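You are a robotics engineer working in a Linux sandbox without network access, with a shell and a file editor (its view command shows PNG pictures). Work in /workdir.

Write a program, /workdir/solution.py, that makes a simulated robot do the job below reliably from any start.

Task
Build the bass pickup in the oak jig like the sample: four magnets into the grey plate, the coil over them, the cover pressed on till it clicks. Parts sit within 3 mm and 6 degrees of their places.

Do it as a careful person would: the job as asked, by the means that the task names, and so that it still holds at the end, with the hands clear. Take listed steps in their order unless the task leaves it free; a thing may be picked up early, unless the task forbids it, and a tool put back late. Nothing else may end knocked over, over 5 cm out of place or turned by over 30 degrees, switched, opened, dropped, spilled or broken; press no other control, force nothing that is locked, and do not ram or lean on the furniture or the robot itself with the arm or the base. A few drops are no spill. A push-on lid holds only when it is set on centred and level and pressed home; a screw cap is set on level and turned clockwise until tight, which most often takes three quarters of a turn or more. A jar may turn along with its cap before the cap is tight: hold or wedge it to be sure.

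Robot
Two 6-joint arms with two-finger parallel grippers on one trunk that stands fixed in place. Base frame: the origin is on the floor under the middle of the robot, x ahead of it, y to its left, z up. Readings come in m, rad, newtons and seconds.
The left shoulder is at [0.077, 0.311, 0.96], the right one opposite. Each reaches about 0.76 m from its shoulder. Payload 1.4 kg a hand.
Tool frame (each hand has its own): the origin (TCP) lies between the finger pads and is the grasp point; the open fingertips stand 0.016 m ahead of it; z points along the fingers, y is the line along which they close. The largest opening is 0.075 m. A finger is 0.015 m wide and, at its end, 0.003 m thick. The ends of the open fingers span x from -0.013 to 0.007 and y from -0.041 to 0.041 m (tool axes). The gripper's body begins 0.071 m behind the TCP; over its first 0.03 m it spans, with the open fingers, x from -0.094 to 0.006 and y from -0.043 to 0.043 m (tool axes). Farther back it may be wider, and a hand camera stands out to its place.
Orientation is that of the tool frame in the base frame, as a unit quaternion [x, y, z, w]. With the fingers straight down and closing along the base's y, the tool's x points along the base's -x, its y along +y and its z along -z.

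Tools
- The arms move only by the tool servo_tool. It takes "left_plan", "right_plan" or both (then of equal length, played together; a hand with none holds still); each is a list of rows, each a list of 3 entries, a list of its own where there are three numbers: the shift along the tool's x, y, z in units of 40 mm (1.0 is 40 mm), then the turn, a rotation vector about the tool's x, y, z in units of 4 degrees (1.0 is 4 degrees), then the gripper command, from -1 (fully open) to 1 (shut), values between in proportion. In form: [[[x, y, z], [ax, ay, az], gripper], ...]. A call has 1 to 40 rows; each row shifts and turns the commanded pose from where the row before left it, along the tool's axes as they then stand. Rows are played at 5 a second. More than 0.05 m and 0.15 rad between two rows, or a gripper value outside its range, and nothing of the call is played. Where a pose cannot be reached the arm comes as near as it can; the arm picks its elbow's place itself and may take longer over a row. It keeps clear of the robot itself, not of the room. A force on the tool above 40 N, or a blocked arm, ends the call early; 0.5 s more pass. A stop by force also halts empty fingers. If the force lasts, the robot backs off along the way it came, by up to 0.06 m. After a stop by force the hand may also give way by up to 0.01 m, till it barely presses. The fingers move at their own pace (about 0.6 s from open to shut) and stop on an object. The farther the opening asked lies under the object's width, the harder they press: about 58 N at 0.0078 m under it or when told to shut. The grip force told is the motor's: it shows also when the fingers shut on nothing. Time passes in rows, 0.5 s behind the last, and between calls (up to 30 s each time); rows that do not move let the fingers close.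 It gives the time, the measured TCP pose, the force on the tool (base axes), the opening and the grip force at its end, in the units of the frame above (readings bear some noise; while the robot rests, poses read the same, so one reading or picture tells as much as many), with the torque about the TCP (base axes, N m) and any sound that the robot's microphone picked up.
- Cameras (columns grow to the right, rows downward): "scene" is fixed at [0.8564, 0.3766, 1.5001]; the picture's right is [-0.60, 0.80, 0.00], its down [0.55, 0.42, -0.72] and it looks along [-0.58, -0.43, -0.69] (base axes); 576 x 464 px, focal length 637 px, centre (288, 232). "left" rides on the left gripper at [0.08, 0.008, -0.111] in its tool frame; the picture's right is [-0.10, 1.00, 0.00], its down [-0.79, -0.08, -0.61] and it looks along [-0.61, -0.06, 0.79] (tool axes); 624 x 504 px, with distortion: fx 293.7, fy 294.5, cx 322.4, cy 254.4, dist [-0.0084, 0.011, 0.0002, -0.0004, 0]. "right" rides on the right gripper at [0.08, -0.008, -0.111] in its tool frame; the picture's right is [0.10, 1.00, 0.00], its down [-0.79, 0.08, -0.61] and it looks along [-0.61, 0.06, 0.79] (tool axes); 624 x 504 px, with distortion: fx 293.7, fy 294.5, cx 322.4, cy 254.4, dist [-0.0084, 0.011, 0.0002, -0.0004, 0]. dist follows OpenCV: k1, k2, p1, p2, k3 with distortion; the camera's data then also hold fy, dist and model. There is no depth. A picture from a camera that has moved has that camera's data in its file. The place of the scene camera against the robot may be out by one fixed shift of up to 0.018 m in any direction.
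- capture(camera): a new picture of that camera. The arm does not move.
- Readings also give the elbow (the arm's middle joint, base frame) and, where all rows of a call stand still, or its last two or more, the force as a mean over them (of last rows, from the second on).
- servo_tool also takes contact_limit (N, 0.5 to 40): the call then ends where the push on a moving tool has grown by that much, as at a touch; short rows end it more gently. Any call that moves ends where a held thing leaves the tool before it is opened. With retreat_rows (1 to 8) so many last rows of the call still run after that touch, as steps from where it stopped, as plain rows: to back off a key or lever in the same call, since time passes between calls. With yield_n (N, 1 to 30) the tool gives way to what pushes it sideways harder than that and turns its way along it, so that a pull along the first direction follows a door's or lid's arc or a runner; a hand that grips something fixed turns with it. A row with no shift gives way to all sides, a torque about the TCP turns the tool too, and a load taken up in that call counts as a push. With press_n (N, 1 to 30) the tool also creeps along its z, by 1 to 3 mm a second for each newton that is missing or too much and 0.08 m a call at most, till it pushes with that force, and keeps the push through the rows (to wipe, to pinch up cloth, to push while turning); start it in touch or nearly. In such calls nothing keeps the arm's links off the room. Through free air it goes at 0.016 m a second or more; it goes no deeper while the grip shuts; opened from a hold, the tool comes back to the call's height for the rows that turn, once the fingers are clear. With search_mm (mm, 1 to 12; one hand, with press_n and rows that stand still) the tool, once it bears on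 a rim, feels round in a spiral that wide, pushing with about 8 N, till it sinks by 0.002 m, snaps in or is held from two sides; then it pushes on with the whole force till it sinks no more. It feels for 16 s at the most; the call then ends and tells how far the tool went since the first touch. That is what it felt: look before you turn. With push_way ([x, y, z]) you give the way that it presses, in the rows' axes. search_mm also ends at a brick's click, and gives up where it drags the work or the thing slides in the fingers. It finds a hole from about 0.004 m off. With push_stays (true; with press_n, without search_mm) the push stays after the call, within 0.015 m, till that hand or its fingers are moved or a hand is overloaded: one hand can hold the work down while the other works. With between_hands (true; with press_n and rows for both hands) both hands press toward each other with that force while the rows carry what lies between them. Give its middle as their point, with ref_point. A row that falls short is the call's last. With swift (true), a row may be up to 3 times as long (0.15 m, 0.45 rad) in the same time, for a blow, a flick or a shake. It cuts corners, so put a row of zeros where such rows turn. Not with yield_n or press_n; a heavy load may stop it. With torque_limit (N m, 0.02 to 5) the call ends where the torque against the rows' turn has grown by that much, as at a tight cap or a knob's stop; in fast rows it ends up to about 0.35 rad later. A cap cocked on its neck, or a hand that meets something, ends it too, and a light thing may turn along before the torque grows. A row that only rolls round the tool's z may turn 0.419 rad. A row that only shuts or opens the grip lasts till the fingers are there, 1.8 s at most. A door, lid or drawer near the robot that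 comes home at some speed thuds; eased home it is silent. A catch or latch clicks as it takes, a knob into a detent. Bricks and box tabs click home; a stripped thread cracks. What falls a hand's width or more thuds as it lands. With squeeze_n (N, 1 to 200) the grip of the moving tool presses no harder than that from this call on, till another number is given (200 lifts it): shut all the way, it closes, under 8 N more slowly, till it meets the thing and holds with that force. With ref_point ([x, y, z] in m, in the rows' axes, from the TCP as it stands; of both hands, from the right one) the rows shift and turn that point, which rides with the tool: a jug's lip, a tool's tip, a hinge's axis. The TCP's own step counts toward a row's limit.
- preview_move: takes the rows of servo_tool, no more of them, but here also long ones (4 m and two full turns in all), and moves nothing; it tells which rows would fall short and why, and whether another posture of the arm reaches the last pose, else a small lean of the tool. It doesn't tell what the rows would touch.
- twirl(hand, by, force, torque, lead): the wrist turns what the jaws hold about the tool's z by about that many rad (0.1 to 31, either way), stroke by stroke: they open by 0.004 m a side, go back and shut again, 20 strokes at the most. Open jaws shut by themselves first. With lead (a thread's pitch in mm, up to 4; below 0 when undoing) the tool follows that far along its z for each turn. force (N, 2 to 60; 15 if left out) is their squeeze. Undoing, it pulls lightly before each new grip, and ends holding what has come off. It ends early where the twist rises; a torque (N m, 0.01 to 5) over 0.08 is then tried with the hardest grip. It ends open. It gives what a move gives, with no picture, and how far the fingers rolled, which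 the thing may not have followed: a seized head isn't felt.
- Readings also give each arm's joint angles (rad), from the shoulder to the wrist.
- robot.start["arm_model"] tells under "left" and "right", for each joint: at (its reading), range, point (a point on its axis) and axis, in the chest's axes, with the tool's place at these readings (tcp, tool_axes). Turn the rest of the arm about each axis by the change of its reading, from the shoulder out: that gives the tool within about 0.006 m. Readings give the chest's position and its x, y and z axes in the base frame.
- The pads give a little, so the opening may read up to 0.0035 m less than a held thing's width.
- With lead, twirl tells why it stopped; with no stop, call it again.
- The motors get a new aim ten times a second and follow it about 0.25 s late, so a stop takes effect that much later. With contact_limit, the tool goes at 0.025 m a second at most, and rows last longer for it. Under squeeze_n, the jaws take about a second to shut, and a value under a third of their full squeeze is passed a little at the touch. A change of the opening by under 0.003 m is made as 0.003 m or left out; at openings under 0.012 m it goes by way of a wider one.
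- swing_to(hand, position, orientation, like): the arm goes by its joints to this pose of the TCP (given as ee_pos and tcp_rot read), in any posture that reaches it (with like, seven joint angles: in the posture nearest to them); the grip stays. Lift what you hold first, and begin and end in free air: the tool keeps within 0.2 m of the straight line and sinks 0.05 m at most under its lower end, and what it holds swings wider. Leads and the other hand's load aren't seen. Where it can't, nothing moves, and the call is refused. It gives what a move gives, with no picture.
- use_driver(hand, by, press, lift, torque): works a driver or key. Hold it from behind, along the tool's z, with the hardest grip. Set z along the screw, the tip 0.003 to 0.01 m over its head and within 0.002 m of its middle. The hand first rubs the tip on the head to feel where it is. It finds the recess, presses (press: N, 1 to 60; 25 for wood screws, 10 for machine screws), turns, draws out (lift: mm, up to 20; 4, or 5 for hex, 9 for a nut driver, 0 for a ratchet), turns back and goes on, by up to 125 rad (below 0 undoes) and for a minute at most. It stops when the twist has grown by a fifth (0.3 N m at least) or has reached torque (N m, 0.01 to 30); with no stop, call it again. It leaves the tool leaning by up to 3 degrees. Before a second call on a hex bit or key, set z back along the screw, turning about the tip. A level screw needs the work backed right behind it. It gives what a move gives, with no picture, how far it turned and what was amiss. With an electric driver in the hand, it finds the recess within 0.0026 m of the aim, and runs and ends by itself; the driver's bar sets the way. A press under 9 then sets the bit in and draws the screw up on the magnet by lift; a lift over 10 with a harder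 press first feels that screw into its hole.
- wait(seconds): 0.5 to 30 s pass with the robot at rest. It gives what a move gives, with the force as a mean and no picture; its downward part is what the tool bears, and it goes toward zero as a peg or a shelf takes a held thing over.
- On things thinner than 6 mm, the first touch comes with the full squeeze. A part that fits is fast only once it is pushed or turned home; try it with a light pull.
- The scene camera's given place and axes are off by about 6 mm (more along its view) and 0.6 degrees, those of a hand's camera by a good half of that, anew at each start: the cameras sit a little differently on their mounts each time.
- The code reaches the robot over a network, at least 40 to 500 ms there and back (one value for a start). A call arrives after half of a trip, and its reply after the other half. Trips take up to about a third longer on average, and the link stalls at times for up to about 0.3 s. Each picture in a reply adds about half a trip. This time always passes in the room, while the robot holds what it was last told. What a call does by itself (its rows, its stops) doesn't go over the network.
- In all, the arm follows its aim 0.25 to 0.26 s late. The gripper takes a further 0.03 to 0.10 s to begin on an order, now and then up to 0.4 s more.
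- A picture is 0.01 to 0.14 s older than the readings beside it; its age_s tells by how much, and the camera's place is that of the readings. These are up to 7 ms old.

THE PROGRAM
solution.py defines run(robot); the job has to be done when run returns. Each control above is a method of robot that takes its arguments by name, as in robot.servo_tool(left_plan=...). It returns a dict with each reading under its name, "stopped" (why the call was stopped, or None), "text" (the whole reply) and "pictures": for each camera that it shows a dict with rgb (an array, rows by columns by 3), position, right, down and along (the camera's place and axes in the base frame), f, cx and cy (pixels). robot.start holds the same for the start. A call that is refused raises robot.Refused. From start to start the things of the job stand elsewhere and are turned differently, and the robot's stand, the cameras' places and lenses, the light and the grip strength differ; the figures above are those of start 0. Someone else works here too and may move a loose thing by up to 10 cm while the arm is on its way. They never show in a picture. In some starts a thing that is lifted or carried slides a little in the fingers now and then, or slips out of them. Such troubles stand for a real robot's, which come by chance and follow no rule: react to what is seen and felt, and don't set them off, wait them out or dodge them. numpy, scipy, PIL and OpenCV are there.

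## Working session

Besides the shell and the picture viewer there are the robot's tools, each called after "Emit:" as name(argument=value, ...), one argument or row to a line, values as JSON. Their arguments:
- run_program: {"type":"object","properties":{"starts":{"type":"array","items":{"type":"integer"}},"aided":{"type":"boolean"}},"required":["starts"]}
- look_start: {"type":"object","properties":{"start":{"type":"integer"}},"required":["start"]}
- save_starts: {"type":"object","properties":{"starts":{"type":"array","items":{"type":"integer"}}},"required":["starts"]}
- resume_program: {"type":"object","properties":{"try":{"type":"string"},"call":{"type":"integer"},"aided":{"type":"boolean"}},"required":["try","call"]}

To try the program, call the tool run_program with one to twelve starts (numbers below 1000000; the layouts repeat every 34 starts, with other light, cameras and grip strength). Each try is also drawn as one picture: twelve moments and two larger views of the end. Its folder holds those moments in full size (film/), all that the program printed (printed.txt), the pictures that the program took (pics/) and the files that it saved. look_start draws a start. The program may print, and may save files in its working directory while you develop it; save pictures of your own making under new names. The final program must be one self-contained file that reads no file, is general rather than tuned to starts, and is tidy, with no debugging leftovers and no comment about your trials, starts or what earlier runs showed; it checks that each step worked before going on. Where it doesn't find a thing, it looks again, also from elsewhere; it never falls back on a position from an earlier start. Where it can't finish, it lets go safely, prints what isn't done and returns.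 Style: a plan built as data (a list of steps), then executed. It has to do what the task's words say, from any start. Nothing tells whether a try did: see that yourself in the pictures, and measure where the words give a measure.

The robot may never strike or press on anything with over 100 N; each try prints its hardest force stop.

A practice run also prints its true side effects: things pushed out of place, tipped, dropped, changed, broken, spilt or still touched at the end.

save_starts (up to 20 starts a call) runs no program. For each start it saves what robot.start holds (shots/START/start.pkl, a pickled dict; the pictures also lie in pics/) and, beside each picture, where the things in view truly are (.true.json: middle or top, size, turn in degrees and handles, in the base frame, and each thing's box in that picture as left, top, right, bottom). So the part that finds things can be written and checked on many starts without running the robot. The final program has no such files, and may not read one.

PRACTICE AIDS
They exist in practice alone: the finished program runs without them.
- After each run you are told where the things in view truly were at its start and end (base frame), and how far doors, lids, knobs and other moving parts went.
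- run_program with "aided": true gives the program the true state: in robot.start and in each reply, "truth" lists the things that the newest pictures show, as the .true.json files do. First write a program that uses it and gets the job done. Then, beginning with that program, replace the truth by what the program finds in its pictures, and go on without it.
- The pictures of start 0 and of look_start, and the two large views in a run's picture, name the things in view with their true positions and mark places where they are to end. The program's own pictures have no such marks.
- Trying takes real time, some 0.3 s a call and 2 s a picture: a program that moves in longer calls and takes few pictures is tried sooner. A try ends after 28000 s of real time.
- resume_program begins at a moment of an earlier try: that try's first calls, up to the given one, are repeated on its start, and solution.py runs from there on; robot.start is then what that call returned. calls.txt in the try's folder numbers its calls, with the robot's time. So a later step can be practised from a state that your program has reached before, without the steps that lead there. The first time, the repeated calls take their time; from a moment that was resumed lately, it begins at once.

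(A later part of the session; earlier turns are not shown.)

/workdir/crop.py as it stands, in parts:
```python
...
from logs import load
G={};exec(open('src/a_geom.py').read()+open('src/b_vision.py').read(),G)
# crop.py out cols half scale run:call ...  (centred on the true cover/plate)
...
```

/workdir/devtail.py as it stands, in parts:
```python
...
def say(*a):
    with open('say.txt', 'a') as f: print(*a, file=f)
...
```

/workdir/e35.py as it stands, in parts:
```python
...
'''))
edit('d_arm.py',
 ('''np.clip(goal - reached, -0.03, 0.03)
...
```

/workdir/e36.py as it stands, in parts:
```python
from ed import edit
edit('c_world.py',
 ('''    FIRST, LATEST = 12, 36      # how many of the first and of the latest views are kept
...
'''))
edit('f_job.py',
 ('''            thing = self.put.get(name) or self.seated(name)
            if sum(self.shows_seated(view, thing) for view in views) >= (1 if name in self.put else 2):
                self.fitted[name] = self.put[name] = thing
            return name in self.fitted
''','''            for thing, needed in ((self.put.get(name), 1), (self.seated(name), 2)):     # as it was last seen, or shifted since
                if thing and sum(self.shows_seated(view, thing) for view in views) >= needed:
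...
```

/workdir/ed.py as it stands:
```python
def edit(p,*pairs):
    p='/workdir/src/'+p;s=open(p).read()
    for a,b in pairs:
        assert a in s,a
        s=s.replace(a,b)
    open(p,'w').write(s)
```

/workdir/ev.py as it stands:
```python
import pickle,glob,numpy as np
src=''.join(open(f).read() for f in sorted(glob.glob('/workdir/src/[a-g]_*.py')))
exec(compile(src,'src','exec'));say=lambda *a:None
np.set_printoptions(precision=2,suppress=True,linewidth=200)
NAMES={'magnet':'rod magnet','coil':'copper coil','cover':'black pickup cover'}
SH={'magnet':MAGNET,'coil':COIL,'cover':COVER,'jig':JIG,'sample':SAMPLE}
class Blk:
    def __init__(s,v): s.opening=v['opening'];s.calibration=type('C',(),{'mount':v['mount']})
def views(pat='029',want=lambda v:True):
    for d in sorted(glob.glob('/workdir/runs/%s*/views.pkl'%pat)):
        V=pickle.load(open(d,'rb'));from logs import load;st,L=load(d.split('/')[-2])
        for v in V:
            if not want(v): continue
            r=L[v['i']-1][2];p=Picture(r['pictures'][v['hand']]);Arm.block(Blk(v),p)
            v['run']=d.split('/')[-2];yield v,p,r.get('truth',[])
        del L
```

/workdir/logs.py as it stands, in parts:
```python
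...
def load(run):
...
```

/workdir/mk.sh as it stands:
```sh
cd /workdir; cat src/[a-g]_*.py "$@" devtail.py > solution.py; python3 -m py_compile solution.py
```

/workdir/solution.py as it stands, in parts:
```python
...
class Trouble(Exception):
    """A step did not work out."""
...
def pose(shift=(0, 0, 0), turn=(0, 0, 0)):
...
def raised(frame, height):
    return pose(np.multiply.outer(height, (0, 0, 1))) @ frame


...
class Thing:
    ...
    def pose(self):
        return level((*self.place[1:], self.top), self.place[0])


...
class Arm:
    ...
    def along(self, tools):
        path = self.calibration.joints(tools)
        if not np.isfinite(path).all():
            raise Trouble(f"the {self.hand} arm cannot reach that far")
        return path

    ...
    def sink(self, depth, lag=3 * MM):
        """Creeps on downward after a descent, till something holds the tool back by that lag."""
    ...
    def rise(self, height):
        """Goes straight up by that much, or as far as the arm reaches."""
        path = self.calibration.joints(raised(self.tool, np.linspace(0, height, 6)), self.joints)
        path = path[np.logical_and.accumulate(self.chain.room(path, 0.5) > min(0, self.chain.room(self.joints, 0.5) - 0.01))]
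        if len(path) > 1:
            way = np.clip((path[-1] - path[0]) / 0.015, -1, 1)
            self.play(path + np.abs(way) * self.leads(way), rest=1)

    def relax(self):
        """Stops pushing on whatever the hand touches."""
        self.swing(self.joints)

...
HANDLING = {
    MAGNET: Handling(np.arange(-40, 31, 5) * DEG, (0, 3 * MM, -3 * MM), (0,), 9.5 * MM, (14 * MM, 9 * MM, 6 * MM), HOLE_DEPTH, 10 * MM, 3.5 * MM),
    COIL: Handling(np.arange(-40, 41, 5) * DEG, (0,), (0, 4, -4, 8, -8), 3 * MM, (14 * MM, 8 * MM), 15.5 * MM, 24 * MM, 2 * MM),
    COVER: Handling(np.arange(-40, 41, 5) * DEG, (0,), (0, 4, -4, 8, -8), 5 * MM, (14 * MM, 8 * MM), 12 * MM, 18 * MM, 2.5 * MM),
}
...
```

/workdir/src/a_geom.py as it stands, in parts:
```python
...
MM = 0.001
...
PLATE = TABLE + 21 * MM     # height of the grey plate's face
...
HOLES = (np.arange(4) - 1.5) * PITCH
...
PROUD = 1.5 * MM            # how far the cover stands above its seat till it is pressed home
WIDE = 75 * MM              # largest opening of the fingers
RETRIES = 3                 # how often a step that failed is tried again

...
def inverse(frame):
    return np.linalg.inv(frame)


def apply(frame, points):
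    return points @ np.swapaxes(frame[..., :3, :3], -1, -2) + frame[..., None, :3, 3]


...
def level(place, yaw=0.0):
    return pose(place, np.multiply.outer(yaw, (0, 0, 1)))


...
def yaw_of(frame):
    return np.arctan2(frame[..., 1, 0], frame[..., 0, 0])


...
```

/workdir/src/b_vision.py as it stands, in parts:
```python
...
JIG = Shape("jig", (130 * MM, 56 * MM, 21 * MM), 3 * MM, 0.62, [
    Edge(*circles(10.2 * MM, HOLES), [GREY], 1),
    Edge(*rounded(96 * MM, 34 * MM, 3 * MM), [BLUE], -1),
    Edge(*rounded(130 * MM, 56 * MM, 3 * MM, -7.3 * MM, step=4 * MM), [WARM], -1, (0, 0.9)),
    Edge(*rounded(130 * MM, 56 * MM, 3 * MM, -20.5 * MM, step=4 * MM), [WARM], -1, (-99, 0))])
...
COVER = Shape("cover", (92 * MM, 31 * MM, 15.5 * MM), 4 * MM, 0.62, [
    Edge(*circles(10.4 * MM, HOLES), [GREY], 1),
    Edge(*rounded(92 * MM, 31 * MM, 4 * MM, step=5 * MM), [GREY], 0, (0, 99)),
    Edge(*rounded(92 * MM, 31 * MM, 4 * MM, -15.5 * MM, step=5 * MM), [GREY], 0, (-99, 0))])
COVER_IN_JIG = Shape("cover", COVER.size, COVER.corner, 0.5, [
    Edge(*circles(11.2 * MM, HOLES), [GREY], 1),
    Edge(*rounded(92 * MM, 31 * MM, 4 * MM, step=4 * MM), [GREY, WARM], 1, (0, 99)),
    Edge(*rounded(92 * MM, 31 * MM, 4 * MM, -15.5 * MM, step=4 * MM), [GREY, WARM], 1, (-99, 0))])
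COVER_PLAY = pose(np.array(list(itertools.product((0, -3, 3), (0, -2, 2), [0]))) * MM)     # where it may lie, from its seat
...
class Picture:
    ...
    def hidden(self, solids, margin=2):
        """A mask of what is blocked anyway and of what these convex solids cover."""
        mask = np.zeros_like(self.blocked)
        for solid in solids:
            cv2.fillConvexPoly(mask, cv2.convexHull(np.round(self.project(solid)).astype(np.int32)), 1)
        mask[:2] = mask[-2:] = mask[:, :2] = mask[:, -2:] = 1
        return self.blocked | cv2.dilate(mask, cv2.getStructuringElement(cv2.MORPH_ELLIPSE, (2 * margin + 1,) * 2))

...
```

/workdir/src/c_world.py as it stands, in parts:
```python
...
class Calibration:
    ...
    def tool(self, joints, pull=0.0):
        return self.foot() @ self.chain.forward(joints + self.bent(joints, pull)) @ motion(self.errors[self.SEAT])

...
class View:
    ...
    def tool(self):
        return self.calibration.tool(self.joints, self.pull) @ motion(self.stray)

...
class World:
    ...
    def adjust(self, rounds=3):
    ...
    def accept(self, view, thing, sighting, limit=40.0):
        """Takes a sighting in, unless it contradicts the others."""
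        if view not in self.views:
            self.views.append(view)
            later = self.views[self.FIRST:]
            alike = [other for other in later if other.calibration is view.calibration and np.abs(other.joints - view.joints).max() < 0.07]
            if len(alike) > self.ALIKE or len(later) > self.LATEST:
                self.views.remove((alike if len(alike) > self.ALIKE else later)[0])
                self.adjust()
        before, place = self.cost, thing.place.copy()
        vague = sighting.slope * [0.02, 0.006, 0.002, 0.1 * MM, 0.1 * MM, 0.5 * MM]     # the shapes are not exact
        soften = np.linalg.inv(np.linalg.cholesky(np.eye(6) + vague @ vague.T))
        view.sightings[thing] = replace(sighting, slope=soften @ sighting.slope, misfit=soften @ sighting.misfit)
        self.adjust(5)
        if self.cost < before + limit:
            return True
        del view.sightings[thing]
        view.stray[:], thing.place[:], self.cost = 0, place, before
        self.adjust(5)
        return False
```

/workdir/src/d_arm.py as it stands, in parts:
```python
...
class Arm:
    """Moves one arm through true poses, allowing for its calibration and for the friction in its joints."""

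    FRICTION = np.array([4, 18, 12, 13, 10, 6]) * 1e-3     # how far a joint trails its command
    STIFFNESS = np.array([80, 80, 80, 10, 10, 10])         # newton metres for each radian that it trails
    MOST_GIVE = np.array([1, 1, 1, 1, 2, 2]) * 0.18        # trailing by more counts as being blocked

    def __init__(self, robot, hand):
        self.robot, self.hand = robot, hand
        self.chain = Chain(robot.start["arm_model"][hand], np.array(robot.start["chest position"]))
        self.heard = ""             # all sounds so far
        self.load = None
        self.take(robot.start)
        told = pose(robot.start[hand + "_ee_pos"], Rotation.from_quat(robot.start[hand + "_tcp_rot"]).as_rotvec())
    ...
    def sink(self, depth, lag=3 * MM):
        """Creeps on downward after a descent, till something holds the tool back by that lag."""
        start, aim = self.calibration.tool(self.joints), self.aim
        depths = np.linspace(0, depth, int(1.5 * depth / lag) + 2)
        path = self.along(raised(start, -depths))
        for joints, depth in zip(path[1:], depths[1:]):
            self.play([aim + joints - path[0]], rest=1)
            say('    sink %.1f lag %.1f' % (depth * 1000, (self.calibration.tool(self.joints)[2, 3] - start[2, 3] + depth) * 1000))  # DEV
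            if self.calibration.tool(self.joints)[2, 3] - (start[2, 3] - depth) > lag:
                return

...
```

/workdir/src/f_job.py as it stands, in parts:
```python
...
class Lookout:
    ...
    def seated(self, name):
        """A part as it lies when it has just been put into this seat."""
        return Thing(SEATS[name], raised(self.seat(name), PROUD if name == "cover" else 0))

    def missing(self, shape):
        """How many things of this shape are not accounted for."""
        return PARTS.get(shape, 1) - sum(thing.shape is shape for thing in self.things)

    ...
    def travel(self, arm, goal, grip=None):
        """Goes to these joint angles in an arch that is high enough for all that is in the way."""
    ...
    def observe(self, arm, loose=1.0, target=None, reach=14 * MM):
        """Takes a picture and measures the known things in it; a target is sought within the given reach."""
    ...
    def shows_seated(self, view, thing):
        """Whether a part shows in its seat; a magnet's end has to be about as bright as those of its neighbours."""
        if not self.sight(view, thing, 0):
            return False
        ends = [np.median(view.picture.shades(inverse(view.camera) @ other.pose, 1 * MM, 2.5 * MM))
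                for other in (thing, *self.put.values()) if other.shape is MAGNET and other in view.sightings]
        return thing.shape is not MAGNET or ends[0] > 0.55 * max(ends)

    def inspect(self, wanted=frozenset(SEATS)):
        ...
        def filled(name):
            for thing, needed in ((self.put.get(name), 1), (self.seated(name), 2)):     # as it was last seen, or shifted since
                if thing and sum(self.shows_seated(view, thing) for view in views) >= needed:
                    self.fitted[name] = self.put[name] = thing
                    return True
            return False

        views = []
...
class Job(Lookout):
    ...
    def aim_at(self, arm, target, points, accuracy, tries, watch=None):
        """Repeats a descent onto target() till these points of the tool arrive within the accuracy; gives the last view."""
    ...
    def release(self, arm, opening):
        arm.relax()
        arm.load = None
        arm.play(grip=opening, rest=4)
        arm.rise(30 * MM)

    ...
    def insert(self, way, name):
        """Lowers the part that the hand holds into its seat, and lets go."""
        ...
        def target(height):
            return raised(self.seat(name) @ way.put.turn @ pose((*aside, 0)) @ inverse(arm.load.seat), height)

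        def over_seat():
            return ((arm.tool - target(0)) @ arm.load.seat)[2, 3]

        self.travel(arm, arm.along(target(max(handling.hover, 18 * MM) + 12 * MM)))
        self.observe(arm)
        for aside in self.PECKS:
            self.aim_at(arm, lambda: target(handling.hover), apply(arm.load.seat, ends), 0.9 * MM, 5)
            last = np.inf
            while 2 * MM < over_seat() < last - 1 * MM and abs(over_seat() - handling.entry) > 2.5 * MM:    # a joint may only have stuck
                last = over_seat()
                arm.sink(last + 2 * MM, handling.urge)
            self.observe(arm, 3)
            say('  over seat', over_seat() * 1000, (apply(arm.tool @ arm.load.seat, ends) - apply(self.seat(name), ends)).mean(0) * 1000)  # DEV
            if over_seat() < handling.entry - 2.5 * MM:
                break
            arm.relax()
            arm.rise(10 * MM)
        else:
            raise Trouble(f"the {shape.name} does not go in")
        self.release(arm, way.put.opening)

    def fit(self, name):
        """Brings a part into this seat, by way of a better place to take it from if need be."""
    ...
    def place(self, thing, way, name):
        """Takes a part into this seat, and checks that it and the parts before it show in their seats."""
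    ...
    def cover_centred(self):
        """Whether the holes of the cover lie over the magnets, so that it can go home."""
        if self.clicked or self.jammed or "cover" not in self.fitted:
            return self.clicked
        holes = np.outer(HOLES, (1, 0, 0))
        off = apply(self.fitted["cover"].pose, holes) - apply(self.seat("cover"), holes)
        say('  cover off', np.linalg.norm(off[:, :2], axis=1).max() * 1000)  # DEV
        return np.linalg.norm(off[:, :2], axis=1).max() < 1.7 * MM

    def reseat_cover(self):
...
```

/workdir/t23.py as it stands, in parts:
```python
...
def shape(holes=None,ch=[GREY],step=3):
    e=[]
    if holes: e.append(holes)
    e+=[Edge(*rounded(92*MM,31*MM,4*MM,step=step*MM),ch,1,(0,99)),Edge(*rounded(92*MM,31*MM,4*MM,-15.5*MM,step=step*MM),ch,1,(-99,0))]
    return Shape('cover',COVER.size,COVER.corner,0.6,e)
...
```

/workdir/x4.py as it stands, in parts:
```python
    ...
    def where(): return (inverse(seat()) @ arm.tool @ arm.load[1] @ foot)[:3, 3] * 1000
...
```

View /workdir/view/a.png

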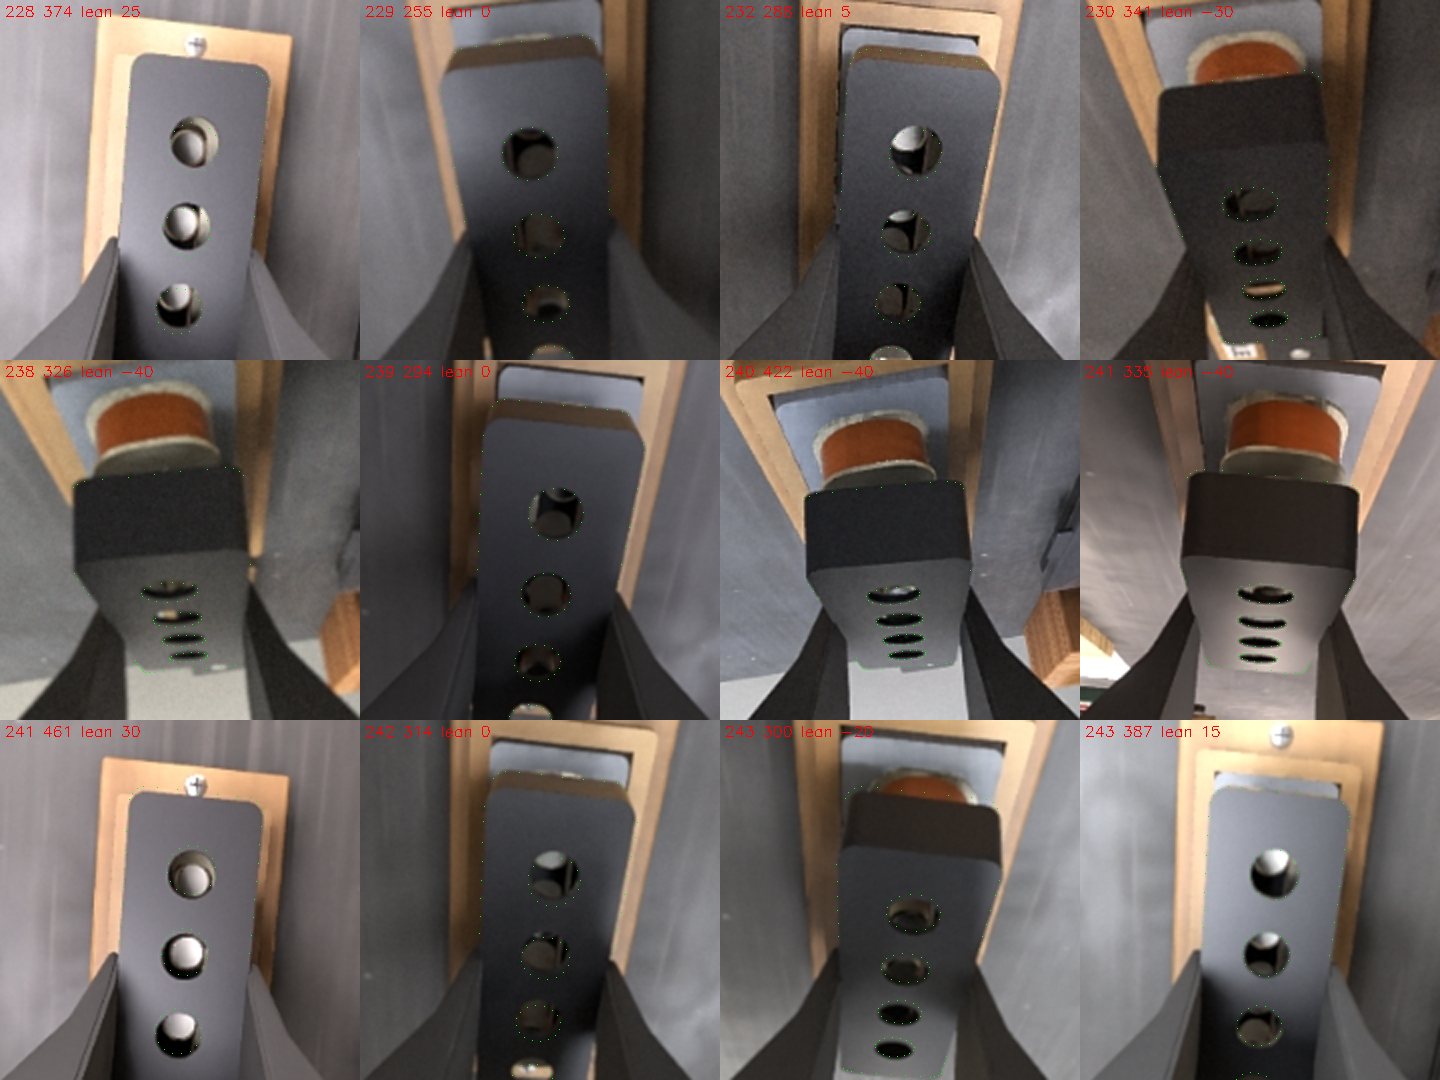

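```bash
cd /workdir && f=runs/035_start243/say.txt; a=$(grep -n "^   #435" $f | cut -d: -f1); b=$(grep -n "^   #468" $f | cut -d: -f1); sed -n "${a},${b}p" $f | grep -v "capture\|TRUE\|sample" | cut -c1-125; grep REJECTED $f | awk '{print $1}' | sort | uniq -c;  grep REJECTED runs/035_start241/say.txt runs/035_start240/say.txt | cut -c1-140
```

```text
   #435 t=729.6 swing r 0  [0.5346, -0.1437, 0.8588] F [1.3, 0.9, 0.7] op 0.0202 0.2  stops so far: 1
TROUBLE the right arm was stopped on its way
   #436 t=730.4 swing r 0  [0.5345, -0.1442, 0.8585] F [-4.3, -1.5, -0.8] op 0.0202 0.0  stops so far: 1
   #437 t=731.8 servo r 4  [0.5346, -0.1442, 0.8586] F [-4.3, -1.2, -0.1] op 0.0202 0.1  stops so far: 1
   #438 t=733.9 servo r 7  [0.5346, -0.144, 0.8924] F [-6.7, -2.8, -1.6] op 0.0202 0.0  stops so far: 1
   #439 t=737.6 servo r 14  [0.5236, -0.1991, 0.9061] F [6.6, 0.3, 1.0] op 0.0202 0.0  stops so far: 1
       jig seen 0.35 found 1.00 ok dc 2.5 [-2.8 -1.3 -3.1 -0.5 -0.5  0.4] [  87.7  531.3 -168.6]
       cover seen 1.00 found 0.85 REJECTED dc -0.0 [  2.5 -21.    5.7   1.2   1.1   0.5] [  87.9  530.1 -166.7]
       cover seen 1.00 found 0.85 REJECTED dc 0.0 [  2.5 -20.9   5.7   1.2   1.1   0.5] [  87.9  530.1 -166.7]
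       cover seen 1.00 found 0.85 ok dc 7.2 [  2.6 -20.7   5.4  -0.4   0.7   0.5] [  87.6  531.2 -168.1]
       magnet seen 1.00 found 1.00 ok dc 7.1 [-0.   0.  -0.  -0.   0.6  0.5] [  87.8  529.6 -196.3]
       magnet seen 1.00 found 1.00 REJECTED dc -0.0 [ 0.  -0.  -0.   1.2  0.7  0.5] [  87.7  530.  -178.3]
       magnet seen 1.00 found 1.00 ok dc 2.8 [ 0.  -0.  -0.   1.4 -0.1  0.5] [  87.7  530.7 -179.5]
       magnet seen 1.00 found 1.00 ok dc 33.4 [ 0.  -0.  -0.  -1.2  0.3  0.4] [  87.7  531.  -159.2]
       magnet seen 1.00 found 1.00 ok dc 18.1 [-0.  -0.  -0.   0.5  0.7  0.6] [  87.7  531.7 -139.7]
   #441 t=741.8 servo r 14  [0.5273, -0.1358, 0.9145] F [-8.4, -4.0, -2.3] op 0.0202 0.1  stops so far: 1
       magnet seen 1.00 found 1.00 ok dc -9.1 [-0.   0.1 -0.   0.5  0.9 -0.3] [  87.8  529.5 -196.6]
       magnet seen 1.00 found 0.88 ok dc 7.5 [ 0.1  0.  -0.  -0.2  0.5  0.6] [  87.7  531.  -159.2]
       magnet seen 1.00 found 0.79 ok dc 3.7 [ 0.1 -0.  -0.  -0.1  0.4 -0.3] [  87.7  531.9 -139.7]
       cover seen 1.00 found 0.85 REJECTED dc -0.1 [  2.5 -20.    5.4   1.5   0.7   0.4] [  87.8  530.1 -166.9]
       cover seen 1.00 found 0.72 ok dc 33.8 [ -1.8 -16.8   6.3   1.5   0.3  -0.5] [  87.8  530.1 -167.1]
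STEP centre the cover
FIT cover cover right cost -0.07 -0.06 -0.06 lean 5 yaws -92 -92 tilt 0 0 0.045 0.045
   #443 t=746.1 servo r 14  [0.5211, -0.1982, 0.9324] F [1.8, -0.5, -1.3] op 0.0202 0.0  stops so far: 1
       jig seen 0.36 found 1.00 ok dc -6.6 [ 1.9 -3.1  1.8  1.2 -0.2  1.3] [  87.7  531.4 -168.7]
       cover seen 1.00 found 0.85 REJECTED dc 0.0 [  1.2 -13.5   6.7   1.3   1.4   0.9] [  87.8  530.1 -167. ]
   #445 t=748.7 servo r 8  [0.5318, -0.1438, 0.8783] F [-14.3, -2.8, -2.1] op 0.0451 0.1  stops so far: 1
       jig seen 0.32 found 0.99 ok dc -20.8 [-0.4  0.4  0.2  0.6 -0.6  0.5] [  87.7  531.4 -168.7]
       cover seen 1.00 found 0.65 REJECTED dc 0.0 [  3.3 -19.7   4.6   1.1   1.2  -0.5] [  87.8  530.1 -167. ]
   #447 t=750.0 servo r 2  [0.5307, -0.1466, 0.8853] F [-0.2, 0.5, -2.4] op 0.0451 0.0  stops so far: 1
   #448 t=752.0 servo r 7  [0.5327, -0.1441, 0.864] F [0.0, -0.9, 1.8] op 0.0451 0.0  stops so far: 1
       jig seen 0.25 found 0.98 ok dc -1.3 [ 1.9  0.  -0.9  0.   0.2  0.6] [  87.8  531.4 -168.6]
       cover seen 1.00 found 0.62 REJECTED dc 0.0 [  3.5 -18.7   3.8   1.    1.3  -0.8] [  87.8  530.1 -167. ]
  aim [-0.48  0.08  0.76] 0.48000000000000004 [  6.78  16.09   9.06 -12.18   8.91   6.17]
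  second look
   #450 t=754.0 servo r 4  [0.5317, -0.1461, 0.8785] F [-3.6, 0.0, -1.7] op 0.0451 0.1  stops so far: 1
       jig seen 0.30 found 1.00 ok dc -4.2 [-0.2  4.2  0.   0.1 -0.4  0.6] [  87.7  531.3 -168.8]
       cover seen 1.00 found 0.65 REJECTED dc 0.0 [  0.6 -19.4   5.6   1.    1.2  -0.4] [  87.8  530.  -167.1]
TROUBLE the cover is no longer where it was
   #452 t=755.1 swing r 0  [0.5319, -0.146, 0.8777] F [-1.2, -0.7, -0.6] op 0.0451 0.0  stops so far: 1
   #453 t=756.5 servo r 4  [0.5319, -0.146, 0.8778] F [-0.2, 0.1, -0.5] op 0.0451 0.0  stops so far: 1
   #454 t=758.5 servo r 7  [0.5324, -0.1467, 0.9092] F [-4.2, 0.3, -2.8] op 0.0451 0.1  stops so far: 1
   #455 t=761.1 servo r 8  [0.5237, -0.1981, 0.906] F [6.3, -0.8, -0.5] op 0.0202 0.2  stops so far: 1
       jig seen 0.34 found 1.00 ok dc -0.3 [ 0.8 -3.3  1.3  0.5 -0.4  0.6] [  87.7  531.3 -168.8]
       cover seen 1.00 found 0.88 REJECTED dc 0.0 [  1.2 -17.6   6.4   1.2   1.3   0.2] [  87.8  530.  -167.1]
       cover seen 1.00 found 0.88 REJECTED dc 0.0 [  1.1 -17.5   6.4   1.2   1.3   0.2] [  87.8  530.  -167.1]
       cover seen 1.00 found 0.88 ok dc 4.7 [  1.1 -17.4   3.2   0.    0.7   0.2] [  87.5  531.2 -168.5]
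       magnet seen 1.00 found 1.00 ok dc 8.3 [-0.   0.  -0.   0.3  0.5  0.5] [  87.8  529.6 -196.7]
       magnet seen 1.00 found 1.00 ok dc 34.6 [ 0.   0.  -0.   1.2  0.7  0.6] [  87.7  530.4 -179. ]
       magnet seen 1.00 found 1.00 ok dc 26.2 [-0.  -0.  -0.  -1.   0.2  0.5] [  87.7  530.9 -158.9]
       magnet seen 1.00 found 1.00 ok dc 5.4 [ 0.  -0.  -0.   0.   0.3  0.7] [  87.7  532.  -139.8]
   #457 t=765.4 servo r 14  [0.5281, -0.1357, 0.9143] F [-7.4, -2.3, -1.9] op 0.0202 0.1  stops so far: 1
       magnet seen 1.00 found 1.00 ok dc 4.5 [-0.1  0.2 -0.   0.9  0.9 -0.6] [  87.8  529.6 -196.8]
       magnet seen 1.00 found 0.88 ok dc 6.4 [ 0.1  0.1 -0.   0.7  0.4 -0.2] [  87.7  530.4 -179.3]
       magnet seen 1.00 found 1.00 ok dc 4.8 [ 0.1  0.  -0.   0.1  0.4  0.4] [  87.7  531.  -158.9]
       magnet seen 1.00 found 0.71 ok dc 5.2 [ 0.1 -0.1 -0.   0.3 -0.1  0.1] [  87.7  532.  -139.8]
       cover seen 1.00 found 0.88 REJECTED dc -0.2 [  1.3 -16.9   5.9   1.1   0.8   0.3] [  87.8  530.  -167.3]
       cover seen 1.00 found 0.74 ok dc 19.5 [ -1.3 -19.1   7.6   1.3   0.8   0.2] [  87.8  530.1 -167.4]
STEP centre the cover
FIT cover cover right cost 0.10 -0.09 -0.09 lean 30 yaws -92 -92 tilt 0 0 0.045 0.045
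   #459 t=769.7 servo r 14  [0.5216, -0.1977, 0.9337] F [5.7, 0.0, 1.3] op 0.0202 0.1  stops so far: 1
       jig seen 0.36 found 1.00 ok dc -80.1 [ 1.6  0.1  0.1  0.1  0.  -0.1] [  87.7  531.3 -169. ]
       cover seen 1.00 found 0.85 REJECTED dc -0.2 [  1.4 -16.9   6.4   0.9   1.2   0.3] [  87.7  530.1 -167.5]
   #461 t=772.5 servo r 8  [0.5333, -0.1541, 0.8785] F [-7.1, 0.1, 0.6] op 0.0451 0.3  stops so far: 1
       jig seen 0.30 found 1.00 ok dc -2.7 [ 2.   2.8  0.3  0.6 -0.1  0.1] [  87.7  531.4 -169. ]
       cover seen 1.00 found 0.87 REJECTED dc 0.0 [  1.9 -11.4   5.5   1.2   1.2  -0. ] [  87.8  530.2 -167.5]
   #463 t=773.8 servo r 2  [0.5319, -0.1555, 0.886] F [0.7, 0.5, -3.0] op 0.0451 0.1  stops so far: 1
   #464 t=775.8 servo r 7  [0.5328, -0.1527, 0.8645] F [-1.7, -0.1, 1.7] op 0.0451 0.0  stops so far: 1
       jig seen 0.24 found 1.00 ok dc -11.2 [ 0.4  1.6 -0.7  0.4 -0.3  0.6] [  87.7  531.4 -169. ]
       cover seen 1.00 found 0.83 REJECTED dc 0.0 [  2.9 -14.1   3.5   1.1   1.1   0.6] [  87.8  530.2 -167.5]
  aim [ 0.7  -1.39 -1.5 ] 1.39 [ 6.61 18.44  5.71 -9.91  8.68  6.31]
  second look
   #466 t=777.8 servo r 5  [0.5315, -0.1539, 0.8797] F [-5.2, 1.0, 0.4] op 0.0451 0.1  stops so far: 1
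       jig seen 0.30 found 1.00 ok dc -9.0 [ 6.1 -2.   2.3  1.5  0.6 -0.1] [  87.7  531.4 -168.9]
       cover seen 1.00 found 0.84 REJECTED dc 0.0 [  0.9 -14.1   6.5   1.4   1.2  -0.2] [  87.8  530.2 -167.3]
TROUBLE the cover is no longer where it was
   #468 t=779.0 swing r 0  [0.5319, -0.1544, 0.8805] F [-4.2, 0.3, 0.3] op 0.0451 0.0  stops so far: 1
     18 cover
      1 magnet
runs/035_start241/say.txt:       cover seen 0.97 found 0.73 REJECTED dc -0.0 [ 4.5 -0.6 21.5  1.7  1.4 -0.9] [ 88.7 546.5 -50.3]
runs/035_start241/say.txt:       cover seen 0.97 found 0.73 REJECTED dc 0.0 [ 4.5 -0.6 21.5  1.7  1.4 -0.9] [ 88.7 546.5 -50.3]
runs/035_start241/say.txt:       magnet seen 1.00 found 1.00 REJECTED dc 0.1 [-0.  -0.  -0.   1.4  0.4  0.6] [ 89.2 546.7 -61.8]
runs/035_start241/say.txt:       magnet seen 1.00 found 0.79 REJECTED dc 0.0 [-0.  -0.1 -0.   1.2  0.2  1.2] [ 89.2 547.5 -23.5]
runs/035_start241/say.txt:       cover seen 0.97 found 0.73 REJECTED dc 0.0 [ 4.6 -0.8 19.7  1.6  0.9 -0.7] [ 88.7 546.5 -50.3]
runs/035_start241/say.txt:       cover seen 1.00 found 0.77 REJECTED dc -0.1 [ 2.   1.1 24.6  1.4  0.5 -0.9] [ 88.7 546.5 -50.3]
runs/035_start240/say.txt:       magnet seen 0.54 found 0.62 REJECTED dc 0.0 [-0.   0.   0.   0.3  1.7 -1.1] [ 89.2 543.7  24. ]
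runs/035_start240/say.txt:       jig seen 0.55 found 0.95 REJECTED dc -1.5 [-23.5  13.2   1.9   2.8  -1.7  -1.5] [ 89.2 544.4  -5.1]
```

```bash
cd /workdir && (for r in 034_start223 034_start231 034_start237; do python3 dump.py $r old/sol_${r:0:3}.py; done > /tmp/d1.txt 2>&1 &) ; for r in 033_start221 033_start222 033_start226; do python3 dump.py $r old/sol_${r:0:3}.py; done 2>&1 | grep -v "^the\|^a "; cat > t34.py <<'EOF'
from ev import *
import sys
def want(v): return v['caller']=='look_at' and not v['load'] and v['jig'] is not None and len(v['fitted'])>=5
rows=[]
for v,p,truth in views('03[345]',want):
    c=[t for t in truth if t['name']=='black pickup cover' and t['centre'][2]>0.825]
    if not c or not v['anchored']: continue
    mags=np.array([v['fitted'][k][:3,3] for k in range(4)])
    seat=level((*mags.mean(0)[:2],PLATE+COVER.size[2]+PROUD),yaw_of(v['jig']))
    fr=inverse(v['camera'])@seat;mask=p.hidden([]);doubt=np.array([0.015]*3+[2*MM]*3)
    fits=[p.fit(COVER_IN_JIG,s,doubt,mask) for s in fr@COVER_PLAY]
    fits.sort(key=lambda f:-f.found)
    def rel(f):
        w=v['camera']@f.pose;ray=w[:3,3]-v['camera'][:3,3];q=w[:3,3]+ray*(seat[2,3]-w[2,3])/ray[2]
        return (apply(inverse(v['jig']),q[None])[0,:2]*1000).round(1)
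    pl=np.array(c[0]['centre'][:2]);pl=(pl-np.round((pl-[.035,0])/.05)*.05-[.035,0])*1000
    print(v['run'][-3:],v['i'],'true',[round(pl[1]),round(-pl[0])],round(c[0]['centre'][2]*1000),'mag',(apply(inverse(v['jig']),mags.mean(0)[None])[0,:2]*1000).round(1),' '.join('%.2f%s'%(f.found,rel(f)) for f in fits[:7:3]))
EOF
sleep 15; python3 t34.py
```

```text
033_start221 125
033_start222 103
033_start226 85
221 477 true [0, 1] 830 mag [0.2 0.8] 0.72[-0.2  0.7] 0.72[-0.2  0.7] 0.72[-0.2  0.7]
222 376 true [3, 1] 831 mag [0.6 0. ] 0.66[3.6 0.6] 0.43[-0.5  1.1] 0.42[-0.5  1.1]
222 378 true [3, 1] 831 mag [0.8 0.1] 0.58[3.6 0.6] 0.44[-0.5  1. ] 0.42[-0.5  1. ]
222 415 true [0, 1] 830 mag [0.5 0.1] 0.71[0.3 0.8] 0.71[0.3 0.8] 0.70[0.3 0.8]
226 293 true [1, 0] 830 mag [ 0.4 -0.1] 0.88[0.8 0.5] 0.88[0.8 0.5] 0.88[0.8 0.5]
223 361 true [1, 0] 830 mag [-0.1  0.6] 0.93[0.4 0.4] 0.92[0.4 0.4] 0.92[0.4 0.4]
228 399 true [0, 0] 830 mag [0.7 0.3] 0.83[ 0.  -0.1] 0.83[-0.  -0.1] 0.83[ 0.  -0.1]
229 277 true [-1, 1] 830 mag [-0.   0.1] 0.71[-0.3  0.3] 0.70[-0.3  0.3] 0.70[-0.3  0.3]
231 326 true [-1, 1] 830 mag [-0.1  0.1] 0.95[-0.8  0.6] 0.95[-0.8  0.6] 0.95[-0.8  0.6]
232 307 true [0, 1] 830 mag [0.1 0.6] 0.90[-0.2  0.7] 0.90[-0.1  0.7] 0.90[-0.2  0.7]
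230 375 true [0, -1] 830 mag [-0.  -0.4] 0.94[-0.3 -0.7] 0.93[-0.3 -0.7] 0.92[-0.3 -0.7]
238 437 true [-1, 0] 830 mag [ 0.1 -0.1] 0.69[-0.5  0.7] 0.68[-0.5  0.7] 0.67[-0.5  0.7]
239 321 true [1, 1] 830 mag [ 0.2 -0. ] 0.97[0.5 0.5] 0.97[0.5 0.5] 0.97[0.5 0.5]
240 447 true [0, -1] 830 mag [ 0.3 -0.1] 0.68[-0.6 -0.9] 0.60[-1.   0.2] 0.55[-0.9 -0.2]
240 505 true [1, 1] 830 mag [ 0.2 -0.2] 0.81[0.1 0.3] 0.80[0.1 0.3] 0.80[0.1 0.3]
241 366 true [3, 0] 831 mag [0.8 0.3] 0.65[ 2.5 -0.1] 0.63[ 2.9 -0.1] 0.50[1.3 0. ]
241 368 true [3, 0] 831 mag [0.8 0.3] 0.65[2.4 0.1] 0.64[3.1 0.1] 0.54[1.7 0.2]
241 409 true [3, 1] 831 mag [0.8 0.3] 0.64[2.4 0.9] 0.61[2.4 0.9] 0.60[2.7 1. ]
241 414 true [3, 1] 831 mag [0.8 0.3] 0.68[2.2 0.7] 0.64[2.3 0.7] 0.60[1.8 0.8]
241 436 true [1, 0] 831 mag [0.8 0.3] 0.73[ 0.7 -0.6] 0.72[ 0.7 -0.6] 0.72[ 0.7 -0.6]
241 442 true [1, 0] 831 mag [0.7 0.2] 0.71[ 0.8 -0.3] 0.69[ 0.9 -0.3] 0.68[ 0.9 -0.3]
241 480 true [0, 0] 830 mag [0.8 0.3] 0.91[0.6 0.3] 0.91[0.6 0.3] 0.91[0.6 0.3]
242 334 true [0, 0] 830 mag [ 0.2 -0.2] 0.95[0.2 0.3] 0.94[0.2 0.3] 0.93[0.1 0.3]
243 369 true [3, 0] 831 mag [0.3 0.7] 0.59[3.1 0.2] 0.55[3.2 0.2] 0.41[1.3 0.3]
243 371 true [3, 0] 831 mag [0.3 0.7] 0.56[3.2 0.2] 0.45[1.8 0.4] 0.43[1.  0.5]
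243 409 true [2, 2] 831 mag [0.3 0.7] 0.67[1.9 1.2] 0.65[1.9 1.2] 0.65[1.9 1.2]
243 414 true [2, 2] 831 mag [0.3 0.7] 0.62[1.8 1.2] 0.62[1.8 1.2] 0.61[1.8 1.1]
243 440 true [0, 0] 831 mag [0.2 0.8] 0.85[0.6 0.1] 0.85[0.6 0.1] 0.85[0.6 0.1]
243 444 true [0, 0] 831 mag [0.4 0.7] 0.85[0.3 0. ] 0.85[0.3 0. ] 0.85[0.3 0. ]
243 456 true [0, 0] 831 mag [0.4 0.7] 0.88[0.4 0.1] 0.88[0.4 0.1] 0.88[0.4 0.1]
243 460 true [0, 0] 831 mag [-0.1  0.3] 0.85[0.5 0.1] 0.84[0.5 0.1] 0.84[0.5 0.1]
243 472 true [0, 0] 831 mag [0.1 0.2] 0.86[0.5 0.1] 0.85[0.5 0.1] 0.85[0.5 0.1]
243 476 true [0, 0] 831 mag [0.3 0.1] 0.85[ 0.5 -0. ] 0.84[ 0.5 -0. ] 0.83[ 0.5 -0. ]
243 522 true [0, 0] 830 mag [0.3 0. ] 0.84[0.4 0.1] 0.84[0.4 0.1] 0.84[0.4 0.1]
```

```bash
cd /workdir && f=runs/035_start240/say.txt; a=$(grep -n "^   #438" $f | cut -d: -f1); b=$(grep -n "^   #448" $f | cut -d: -f1); sed -n "${a},${b}p" $f | grep -v "capture\|TRUE" | cut -c1-125; grep -n -B12 -A3 "TROUBLE a cover" $f | grep -v capture | sed 's/ magnet \[[^]]*\] y[-0-9]* t[0-9]*//g; s/ plate.*//' | cut -c1-125;  grep "TRUE" $f | grep -o "cover \[[^]]*\]" | uniq | head -3; grep "TRUE" runs/035_start243/say.txt | grep -o "cover \[[^]]*\]" | uniq | head -3;  grep "TRUE" runs/035_start241/say.txt | grep -o "coil \[[^]]*\]" | uniq | head -9 | tr '\n' ' '
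```

```text
       jig seen 0.35 found 0.88 ok dc -3.5 [-7.1 -3.5  3.1  1.3 -0.8  0.8] [ 89.2 544.4  -5.1]
  over seat 2.482983546169963 [-0.15 -0.22  3.57]
   #439 t=868.7 swing l 0  [0.5348, 0.0083, 0.8404] F [0.7, 0.3, 1.8] op 0.03 51.2 
   #440 t=870.5 servo l 4  [0.5355, 0.0079, 0.8407] F [2.9, -1.1, 0.3] op 0.0451 0.0 
   #441 t=872.8 servo l 7  [0.5348, 0.0095, 0.862] F [1.0, -0.8, -2.0] op 0.0451 0.1 
   #442 t=877.7 servo l 19  [0.484, -0.0268, 0.8872] F [-2.1, 3.9, 0.8] op 0.0199 0.0 
       jig seen 0.55 found 0.95 REJECTED dc -1.5 [-23.5  13.2   1.9   2.8  -1.7  -1.5] [ 89.2 544.4  -5.1]
       cover seen 1.00 found 0.74 ok dc 0.3 [-4.5 -3.4 -1.7  2.7 -1.1  0.1] [ 89.4 543.3  -7.5]
  fitted 3 True [28.3   0.11 16.  ] -0.1
  fitted 2 True [ 9.96 -0.28 16.  ] -0.2
  fitted 1 True [-9.03 -0.2  16.  ] -0.1
  fitted 0 True [-28.2    0.02  16.  ] 0.2
  fitted coil True [-1.54 -0.17 12.  ] -0.1
  fitted cover True [-2.45  1.02 17.  ] 0.2
  cover off 2.953032099919723
STEP centre the cover
FIT cover cover right cost 1.52 0.32 0.27 lean -40 yaws 89 89 tilt -4 -4 0.045 0.045
   #444 t=885.2 servo l 28  [0.2206, 0.4695, 1.0001] F [3.7, 1.4, 0.7] op 0.0199 0.0 
   #445 t=886.3 swing l 0  [0.2195, 0.4688, 0.9995] F [3.7, 1.6, 1.9] op 0.0199 0.1 
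   #446 t=891.8 servo r 23  [0.5317, -0.0589, 0.9162] F [-6.3, -0.5, 0.1] op 0.0199 0.0 
       jig seen 0.34 found 1.00 ok dc -13.6 [-2.1 -3.8  0.4  0.4 -0.1 -1.5] [ 89.2 544.3  -5.2]
       sample seen 0.75 found 1.00 ok dc 3.9 [ 0.9 -2.8  8.8  0.3  0.4  0.5] [  89.2  549.1 -155.4]
       cover seen 1.00 found 0.68 ok dc 25.0 [-0.6  4.7 -2.1 -1.9  2.  -0.5] [ 89.6 545.   -5.4]
   #448 t=899.4 servo r 30  [0.5346, -0.0048, 0.8718] F [-9.0, -4.3, -1.1] op 0.0449 0.0 
137-       jig seen 0.41 found 1.00 ok dc 3.3 [ 8.8 -0.8  0.2  0.8  0.6 -0.7] [ 89.3 543.2  -4.9]
138-       magnet seen 1.00 found 0.92 ok dc 2.8 [ 0.1  0.  -0.  -0.1  0.2  0.1] [  0.  430.8  48.6]
139-       magnet seen 1.00 found 1.00 ok dc 2.7 [ 0.2  0.   0.  -0.1 -0.   0.1] [ -0.  426.9 -50.1]
140-       magnet seen 1.00 found 0.96 ok dc 3.6 [ 0.2  0.  -0.  -0.1  0.2 -0.1] [   0.   402.9 -108. ]
141-       magnet seen 1.00 found 1.00 ok dc 0.3 [ 0.  -0.  -0.   0.  -0.1  0. ] [ -0.  494.5 161.7]
142-   #56 t=185.2 servo l 12  [0.4103, 0.1519, 0.9115] F [-5.5, 1.6, -1.0] op 0.0197 0.1 
144-       jig seen 1.00 found 0.99 ok dc 9.1 [-14.   -0.8  -0.1   0.5  -1.1   2.1] [ 89.3 543.3  -5.1]
145-       sample seen 1.00 found 0.89 ok dc 9.9 [ 6.7 -0.2  0.8 -2.1 -0.2  0.1] [  89.3  548.1 -155.3]
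146-       magnet seen 1.00 found 0.92 ok dc 6.0 [ 0.1  0.  -0.   0.4  0.5 -0.4] [  0.  431.   48.3]
147-       magnet seen 1.00 found 1.00 ok dc 2.6 [ 0.1  0.  -0.  -0.2 -0.7 -0.6] [ -0.  427.  -50.5]
148-       magnet seen 1.00 found 0.88 ok dc 3.6 [ 0.1  0.  -0.  -0.  -0.1  0.5] [ -0.  494.7 161.4]
149:TROUBLE a cover is no longer where it was
150-   #58 t=186.8 swing l 0  [0.4102, 0.1506, 0.9116] F [5.7, -1.8, 1.4] op 0.0197 0.1 
151-   #59 t=188.5 servo l 4  [0.4102, 0.1511, 0.9114] F [3.0, -1.1, 1.5] op 0.0197 0.1 
152-   #60 t=190.7 servo l 7  [0.4082, 0.1516, 0.9392] F [-4.5, 2.3, -4.3] op 0.0197 0.0 
cover [413, 147, 808]
cover [436, 225, 808]
cover [534, 4, 857]
cover [521, -45, 808]
cover [492, 9, 808]
cover [532, -150, 857]
coil [566, 171, 806] coil [387, 103, 812] coil [385, 103, 806] coil [379, 156, 806] coil [533, -50, 858] coil [534, -50, 846] coil [535, -49, 849] coil [534, -48, 828] coil [534, -49, 827] 
```

```bash
cd /workdir && cat devtail.py | sed -n 1,36p | cut -c1-200 | grep -n -i "accept" ; cat > e37.py <<'EOF'
from ed import edit
edit('c_world.py',
 ('''        """Takes a sighting in, unless it contradicts the others."""
''','''        """Takes a sighting in, unless it is a weak one that contradicts the others."""
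'''),
 ('''        before, place = self.cost, thing.place.copy()
''','''        before, place, doubt = self.cost, thing.place.copy(), view.doubt
        earlier = {other: other.sightings[thing] for other in self.views if thing in other.sightings}
        anchored = any(other.shape is JIG for other in view.sightings)
'''),
 ('''        self.adjust(5)
        if self.cost < before + limit:
            return True
        del view.sightings[thing]
        view.stray[:], thing.place[:], self.cost = 0, place, before
''','''        self.adjust(5)
        if self.cost > before + limit and (sighting.found > 0.85 or sighting.found * sighting.seen > 0.6):
            say('       contradiction', thing.shape.name, anchored, round(self.cost - before))  # DEV
            if anchored:        # the part has been nudged
                for other in earlier:
                    del other.sightings[thing]
            else:               # the arm has strayed more than usual
                view.doubt = 4 * doubt
            self.adjust(5)
        if self.cost < before + limit:
            return True
        del view.sightings[thing]
        for other, old in earlier.items():
            other.sightings[thing] = old
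        view.stray[:], thing.place[:], view.doubt, self.cost = 0, place, doubt, before
'''))
edit('d_arm.py',
 ('''        start, aim = self.calibration.tool(self.joints), self.aim
''','''        ease = np.where(self.LIFTING, np.inf, 0.55 * self.FRICTION)     # or the other joints would creep too
        start, aim = self.calibration.tool(self.joints), np.clip(self.aim, self.joints - ease, self.joints + ease)
'''),
 ('''    MOST_GIVE =''','''    LIFTING = np.array([0, 1, 1, 1, 0, 0], bool)           # the joints that move the tool up and down
    MOST_GIVE ='''))
edit('f_job.py',
 ('''            for thing, needed in ((self.put.get(name), 1), (self.seated(name), 2)):     # as it was last seen, or shifted since
                if thing and sum(self.shows_seated(view, thing) for view in views) >= needed:
                    self.fitted[name] = self.put[name] = thing
                    return True
            return False
''','''            thing = self.put.get(name) or self.seated(name)
            if sum(self.shows_seated(view, thing) for view in views) >= (1 if name in self.put else 2):
                self.fitted[name] = self.put[name] = thing
            return name in self.fitted
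'''),
 ('''        for aside in self.PECKS:
            self.aim_at(''','''        corrections = 2 if shape is COVER else 0        # the cover fits over the coil with more play than the magnets allow
        for aside in self.PECKS:
            self.aim_at('''),
 ('''            if over_seat() < handling.entry - 2.5 * MM:
                break
''','''            if over_seat() < handling.entry - 2.5 * MM:
                if not corrections or self.off_seat(name, arm.tool @ arm.load.seat) < 1.2 * MM:
                    break
                corrections -= 1
'''),
 ('''        if self.clicked or self.jammed or "cover" not in self.fitted:
            return self.clicked
        holes = np.outer(HOLES, (1, 0, 0))
        off = apply(self.fitted["cover"].pose, holes) - apply(self.seat("cover"), holes)
        say('  cover off', np.linalg.norm(off[:, :2], axis=1).max() * 1000)  # DEV
        return np.linalg.norm(off[:, :2], axis=1).max() < 1.7 * MM
''','''        if self.clicked or self.jammed or "cover" not in self.fitted:
            return self.clicked
        say('  cover off', self.off_seat("cover", self.fitted["cover"].pose) * 1000)  # DEV
        return self.off_seat("cover", self.fitted["cover"].pose) < 1.5 * MM
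'''),
 ('''    def missing(self, shape):''','''    def off_seat(self, name, frame):
        """How far a long part at this pose is aside of its seat, at the worse of the outer magnets."""
        outer = np.array([[HOLES[0], 0, 0], [HOLES[-1], 0, 0]])
        gaps = np.linalg.norm((apply(frame, outer)[:, None] - apply(self.seat(name), outer))[..., :2], axis=-1)
        return gaps.min(1).max()

    def missing(self, shape):'''))
edit('a_geom.py',('RETRIES = 3 ','RETRIES = 4 '))
EOF
python3 e37.py; sed -n '/def insert/,/def fit/p' src/f_job.py
```

```text
25:_accept = World.accept
26:def accept(self, view, thing, sighting, *a):
28:    ok = _accept(self, view, thing, sighting, *a)
31:World.accept = accept
    def insert(self, way, name):
        """Lowers the part that the hand holds into its seat, and lets go."""
        arm, shape = way.arm, way.arm.load.shape
        handling = HANDLING[shape]
        ends = np.array([[-1, 0, 0], [1, 0, 0]]) * (0 if shape.round else HOLES[-1]) - [0, 0, shape.size[2]]
        aside = np.zeros(2)

        def target(height):
            return raised(self.seat(name) @ way.put.turn @ pose((*aside, 0)) @ inverse(arm.load.seat), height)

        def over_seat():
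            return ((arm.tool - target(0)) @ arm.load.seat)[2, 3]

        self.travel(arm, arm.along(target(max(handling.hover, 18 * MM) + 12 * MM)))
        self.observe(arm)
        corrections = 2 if shape is COVER else 0        # the cover fits over the coil with more play than the magnets allow
        for aside in self.PECKS:
            self.aim_at(arm, lambda: target(handling.hover), apply(arm.load.seat, ends), 0.9 * MM, 5)
            last = np.inf
            while 2 * MM < over_seat() < last - 1 * MM and abs(over_seat() - handling.entry) > 2.5 * MM:    # a joint may only have stuck
                last = over_seat()
                arm.sink(last + 2 * MM, handling.urge)
            self.observe(arm, 3)
            say('  over seat', over_seat() * 1000, (apply(arm.tool @ arm.load.seat, ends) - apply(self.seat(name), ends)).mean(0) * 1000)  # DEV
            if over_seat() < handling.entry - 2.5 * MM:
                if not corrections or self.off_seat(name, arm.tool @ arm.load.seat) < 1.2 * MM:
                    break
                corrections -= 1
            arm.relax()
            arm.rise(10 * MM)
        else:
            raise Trouble(f"the {shape.name} does not go in")
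        self.release(arm, way.put.opening)

    def fit(self, name):
```

```bash
cd /workdir && cat > e38.py <<'EOF'
from ed import edit
import re
s=open('src/f_job.py').read()
a=s.index('    def off_seat');b=s.index('    def missing(')
s=s[:a]+s[b:]
a=s.index('    def insert(');b=s.index('    def fit(self, name)')
s=s[:a]+'''    def insert(self, way, name):
        """Lowers the part that the hand holds into its seat, and lets go."""
        arm, shape = way.arm, way.arm.load.shape
        handling = HANDLING[shape]
        ends = apply(arm.load.seat, np.outer((-1, 1), (0 if shape.round else HOLES[-1], 0, 0)) - [0, 0, shape.size[2]])
        pecks = list(self.PECKS)
        corrections = 2 if shape is COVER else 0        # the cover has more play on the coil than on the magnets

        def target(height):
            return raised(self.seat(name) @ way.put.turn @ pose((*pecks[0], 0)) @ inverse(arm.load.seat), height)

        def miss():
            return apply(arm.tool, ends) - apply(target(0), ends)

        def over_seat():
            return miss()[:, 2].mean()

        self.travel(arm, arm.along(target(max(handling.hover, 18 * MM) + 12 * MM)))
        self.observe(arm)
        while pecks:
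            self.aim_at(arm, lambda: target(handling.hover), ends, 0.9 * MM, 5)
            last = np.inf
            while 2 * MM < over_seat() < last - 1 * MM and abs(over_seat() - handling.entry) > 2.5 * MM:    # a joint may only have stuck
                last = over_seat()
                arm.sink(last + 2 * MM, handling.urge)
            self.observe(arm, 3)
            say('  over seat', over_seat() * 1000, miss().mean(0) * 1000 + [0, 0, 0], pecks[0] * 1000, np.linalg.norm(miss()[:, :2], axis=1).max().round(4) * 1000)  # DEV
            if over_seat() > handling.entry - 2.5 * MM:
                pecks.pop(0)
            elif corrections and np.linalg.norm(miss()[:, :2], axis=1).max() > 1.2 * MM:
                corrections -= 1
            else:
                self.release(arm, way.put.opening)
                return
            arm.relax()
            arm.rise(10 * MM)
        raise Trouble(f"the {shape.name} does not go in")

'''+s[b:]
open('src/f_job.py','w').write(s)
edit('f_job.py',
 ('''        say('  cover off', self.off_seat("cover", self.fitted["cover"].pose) * 1000)  # DEV
        return self.off_seat("cover", self.fitted["cover"].pose) < 1.5 * MM
''','''        holes = np.outer(HOLES, (1, 0, 0))
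        off = apply(self.fitted["cover"].pose, holes) - apply(self.seat("cover"), holes)
        say('  cover off', np.linalg.norm(off[:, :2], axis=1).max() * 1000)  # DEV
        return np.linalg.norm(off[:, :2], axis=1).max() < 1.5 * MM
'''))
EOF
python3 e38.py; sh mk.sh; cp solution.py old/sol_036.py; python3 replay.py 035_start239 | tail -2; grep "over seat" rp/say.txt | head -3
```

```text
diverged at 302: servo_tool vs capture
cpu 59.3
  over seat -0.34220761887349127 [ 0.17  0.37 -0.34] [0. 0.] 0.4
  over seat -0.661557856849404 [ 0.1  -0.52 -0.66] [0. 0.] 0.5
  over seat -1.3667916555812898 [-0.5   1.36 -1.37] [0. 0.] 1.4
```

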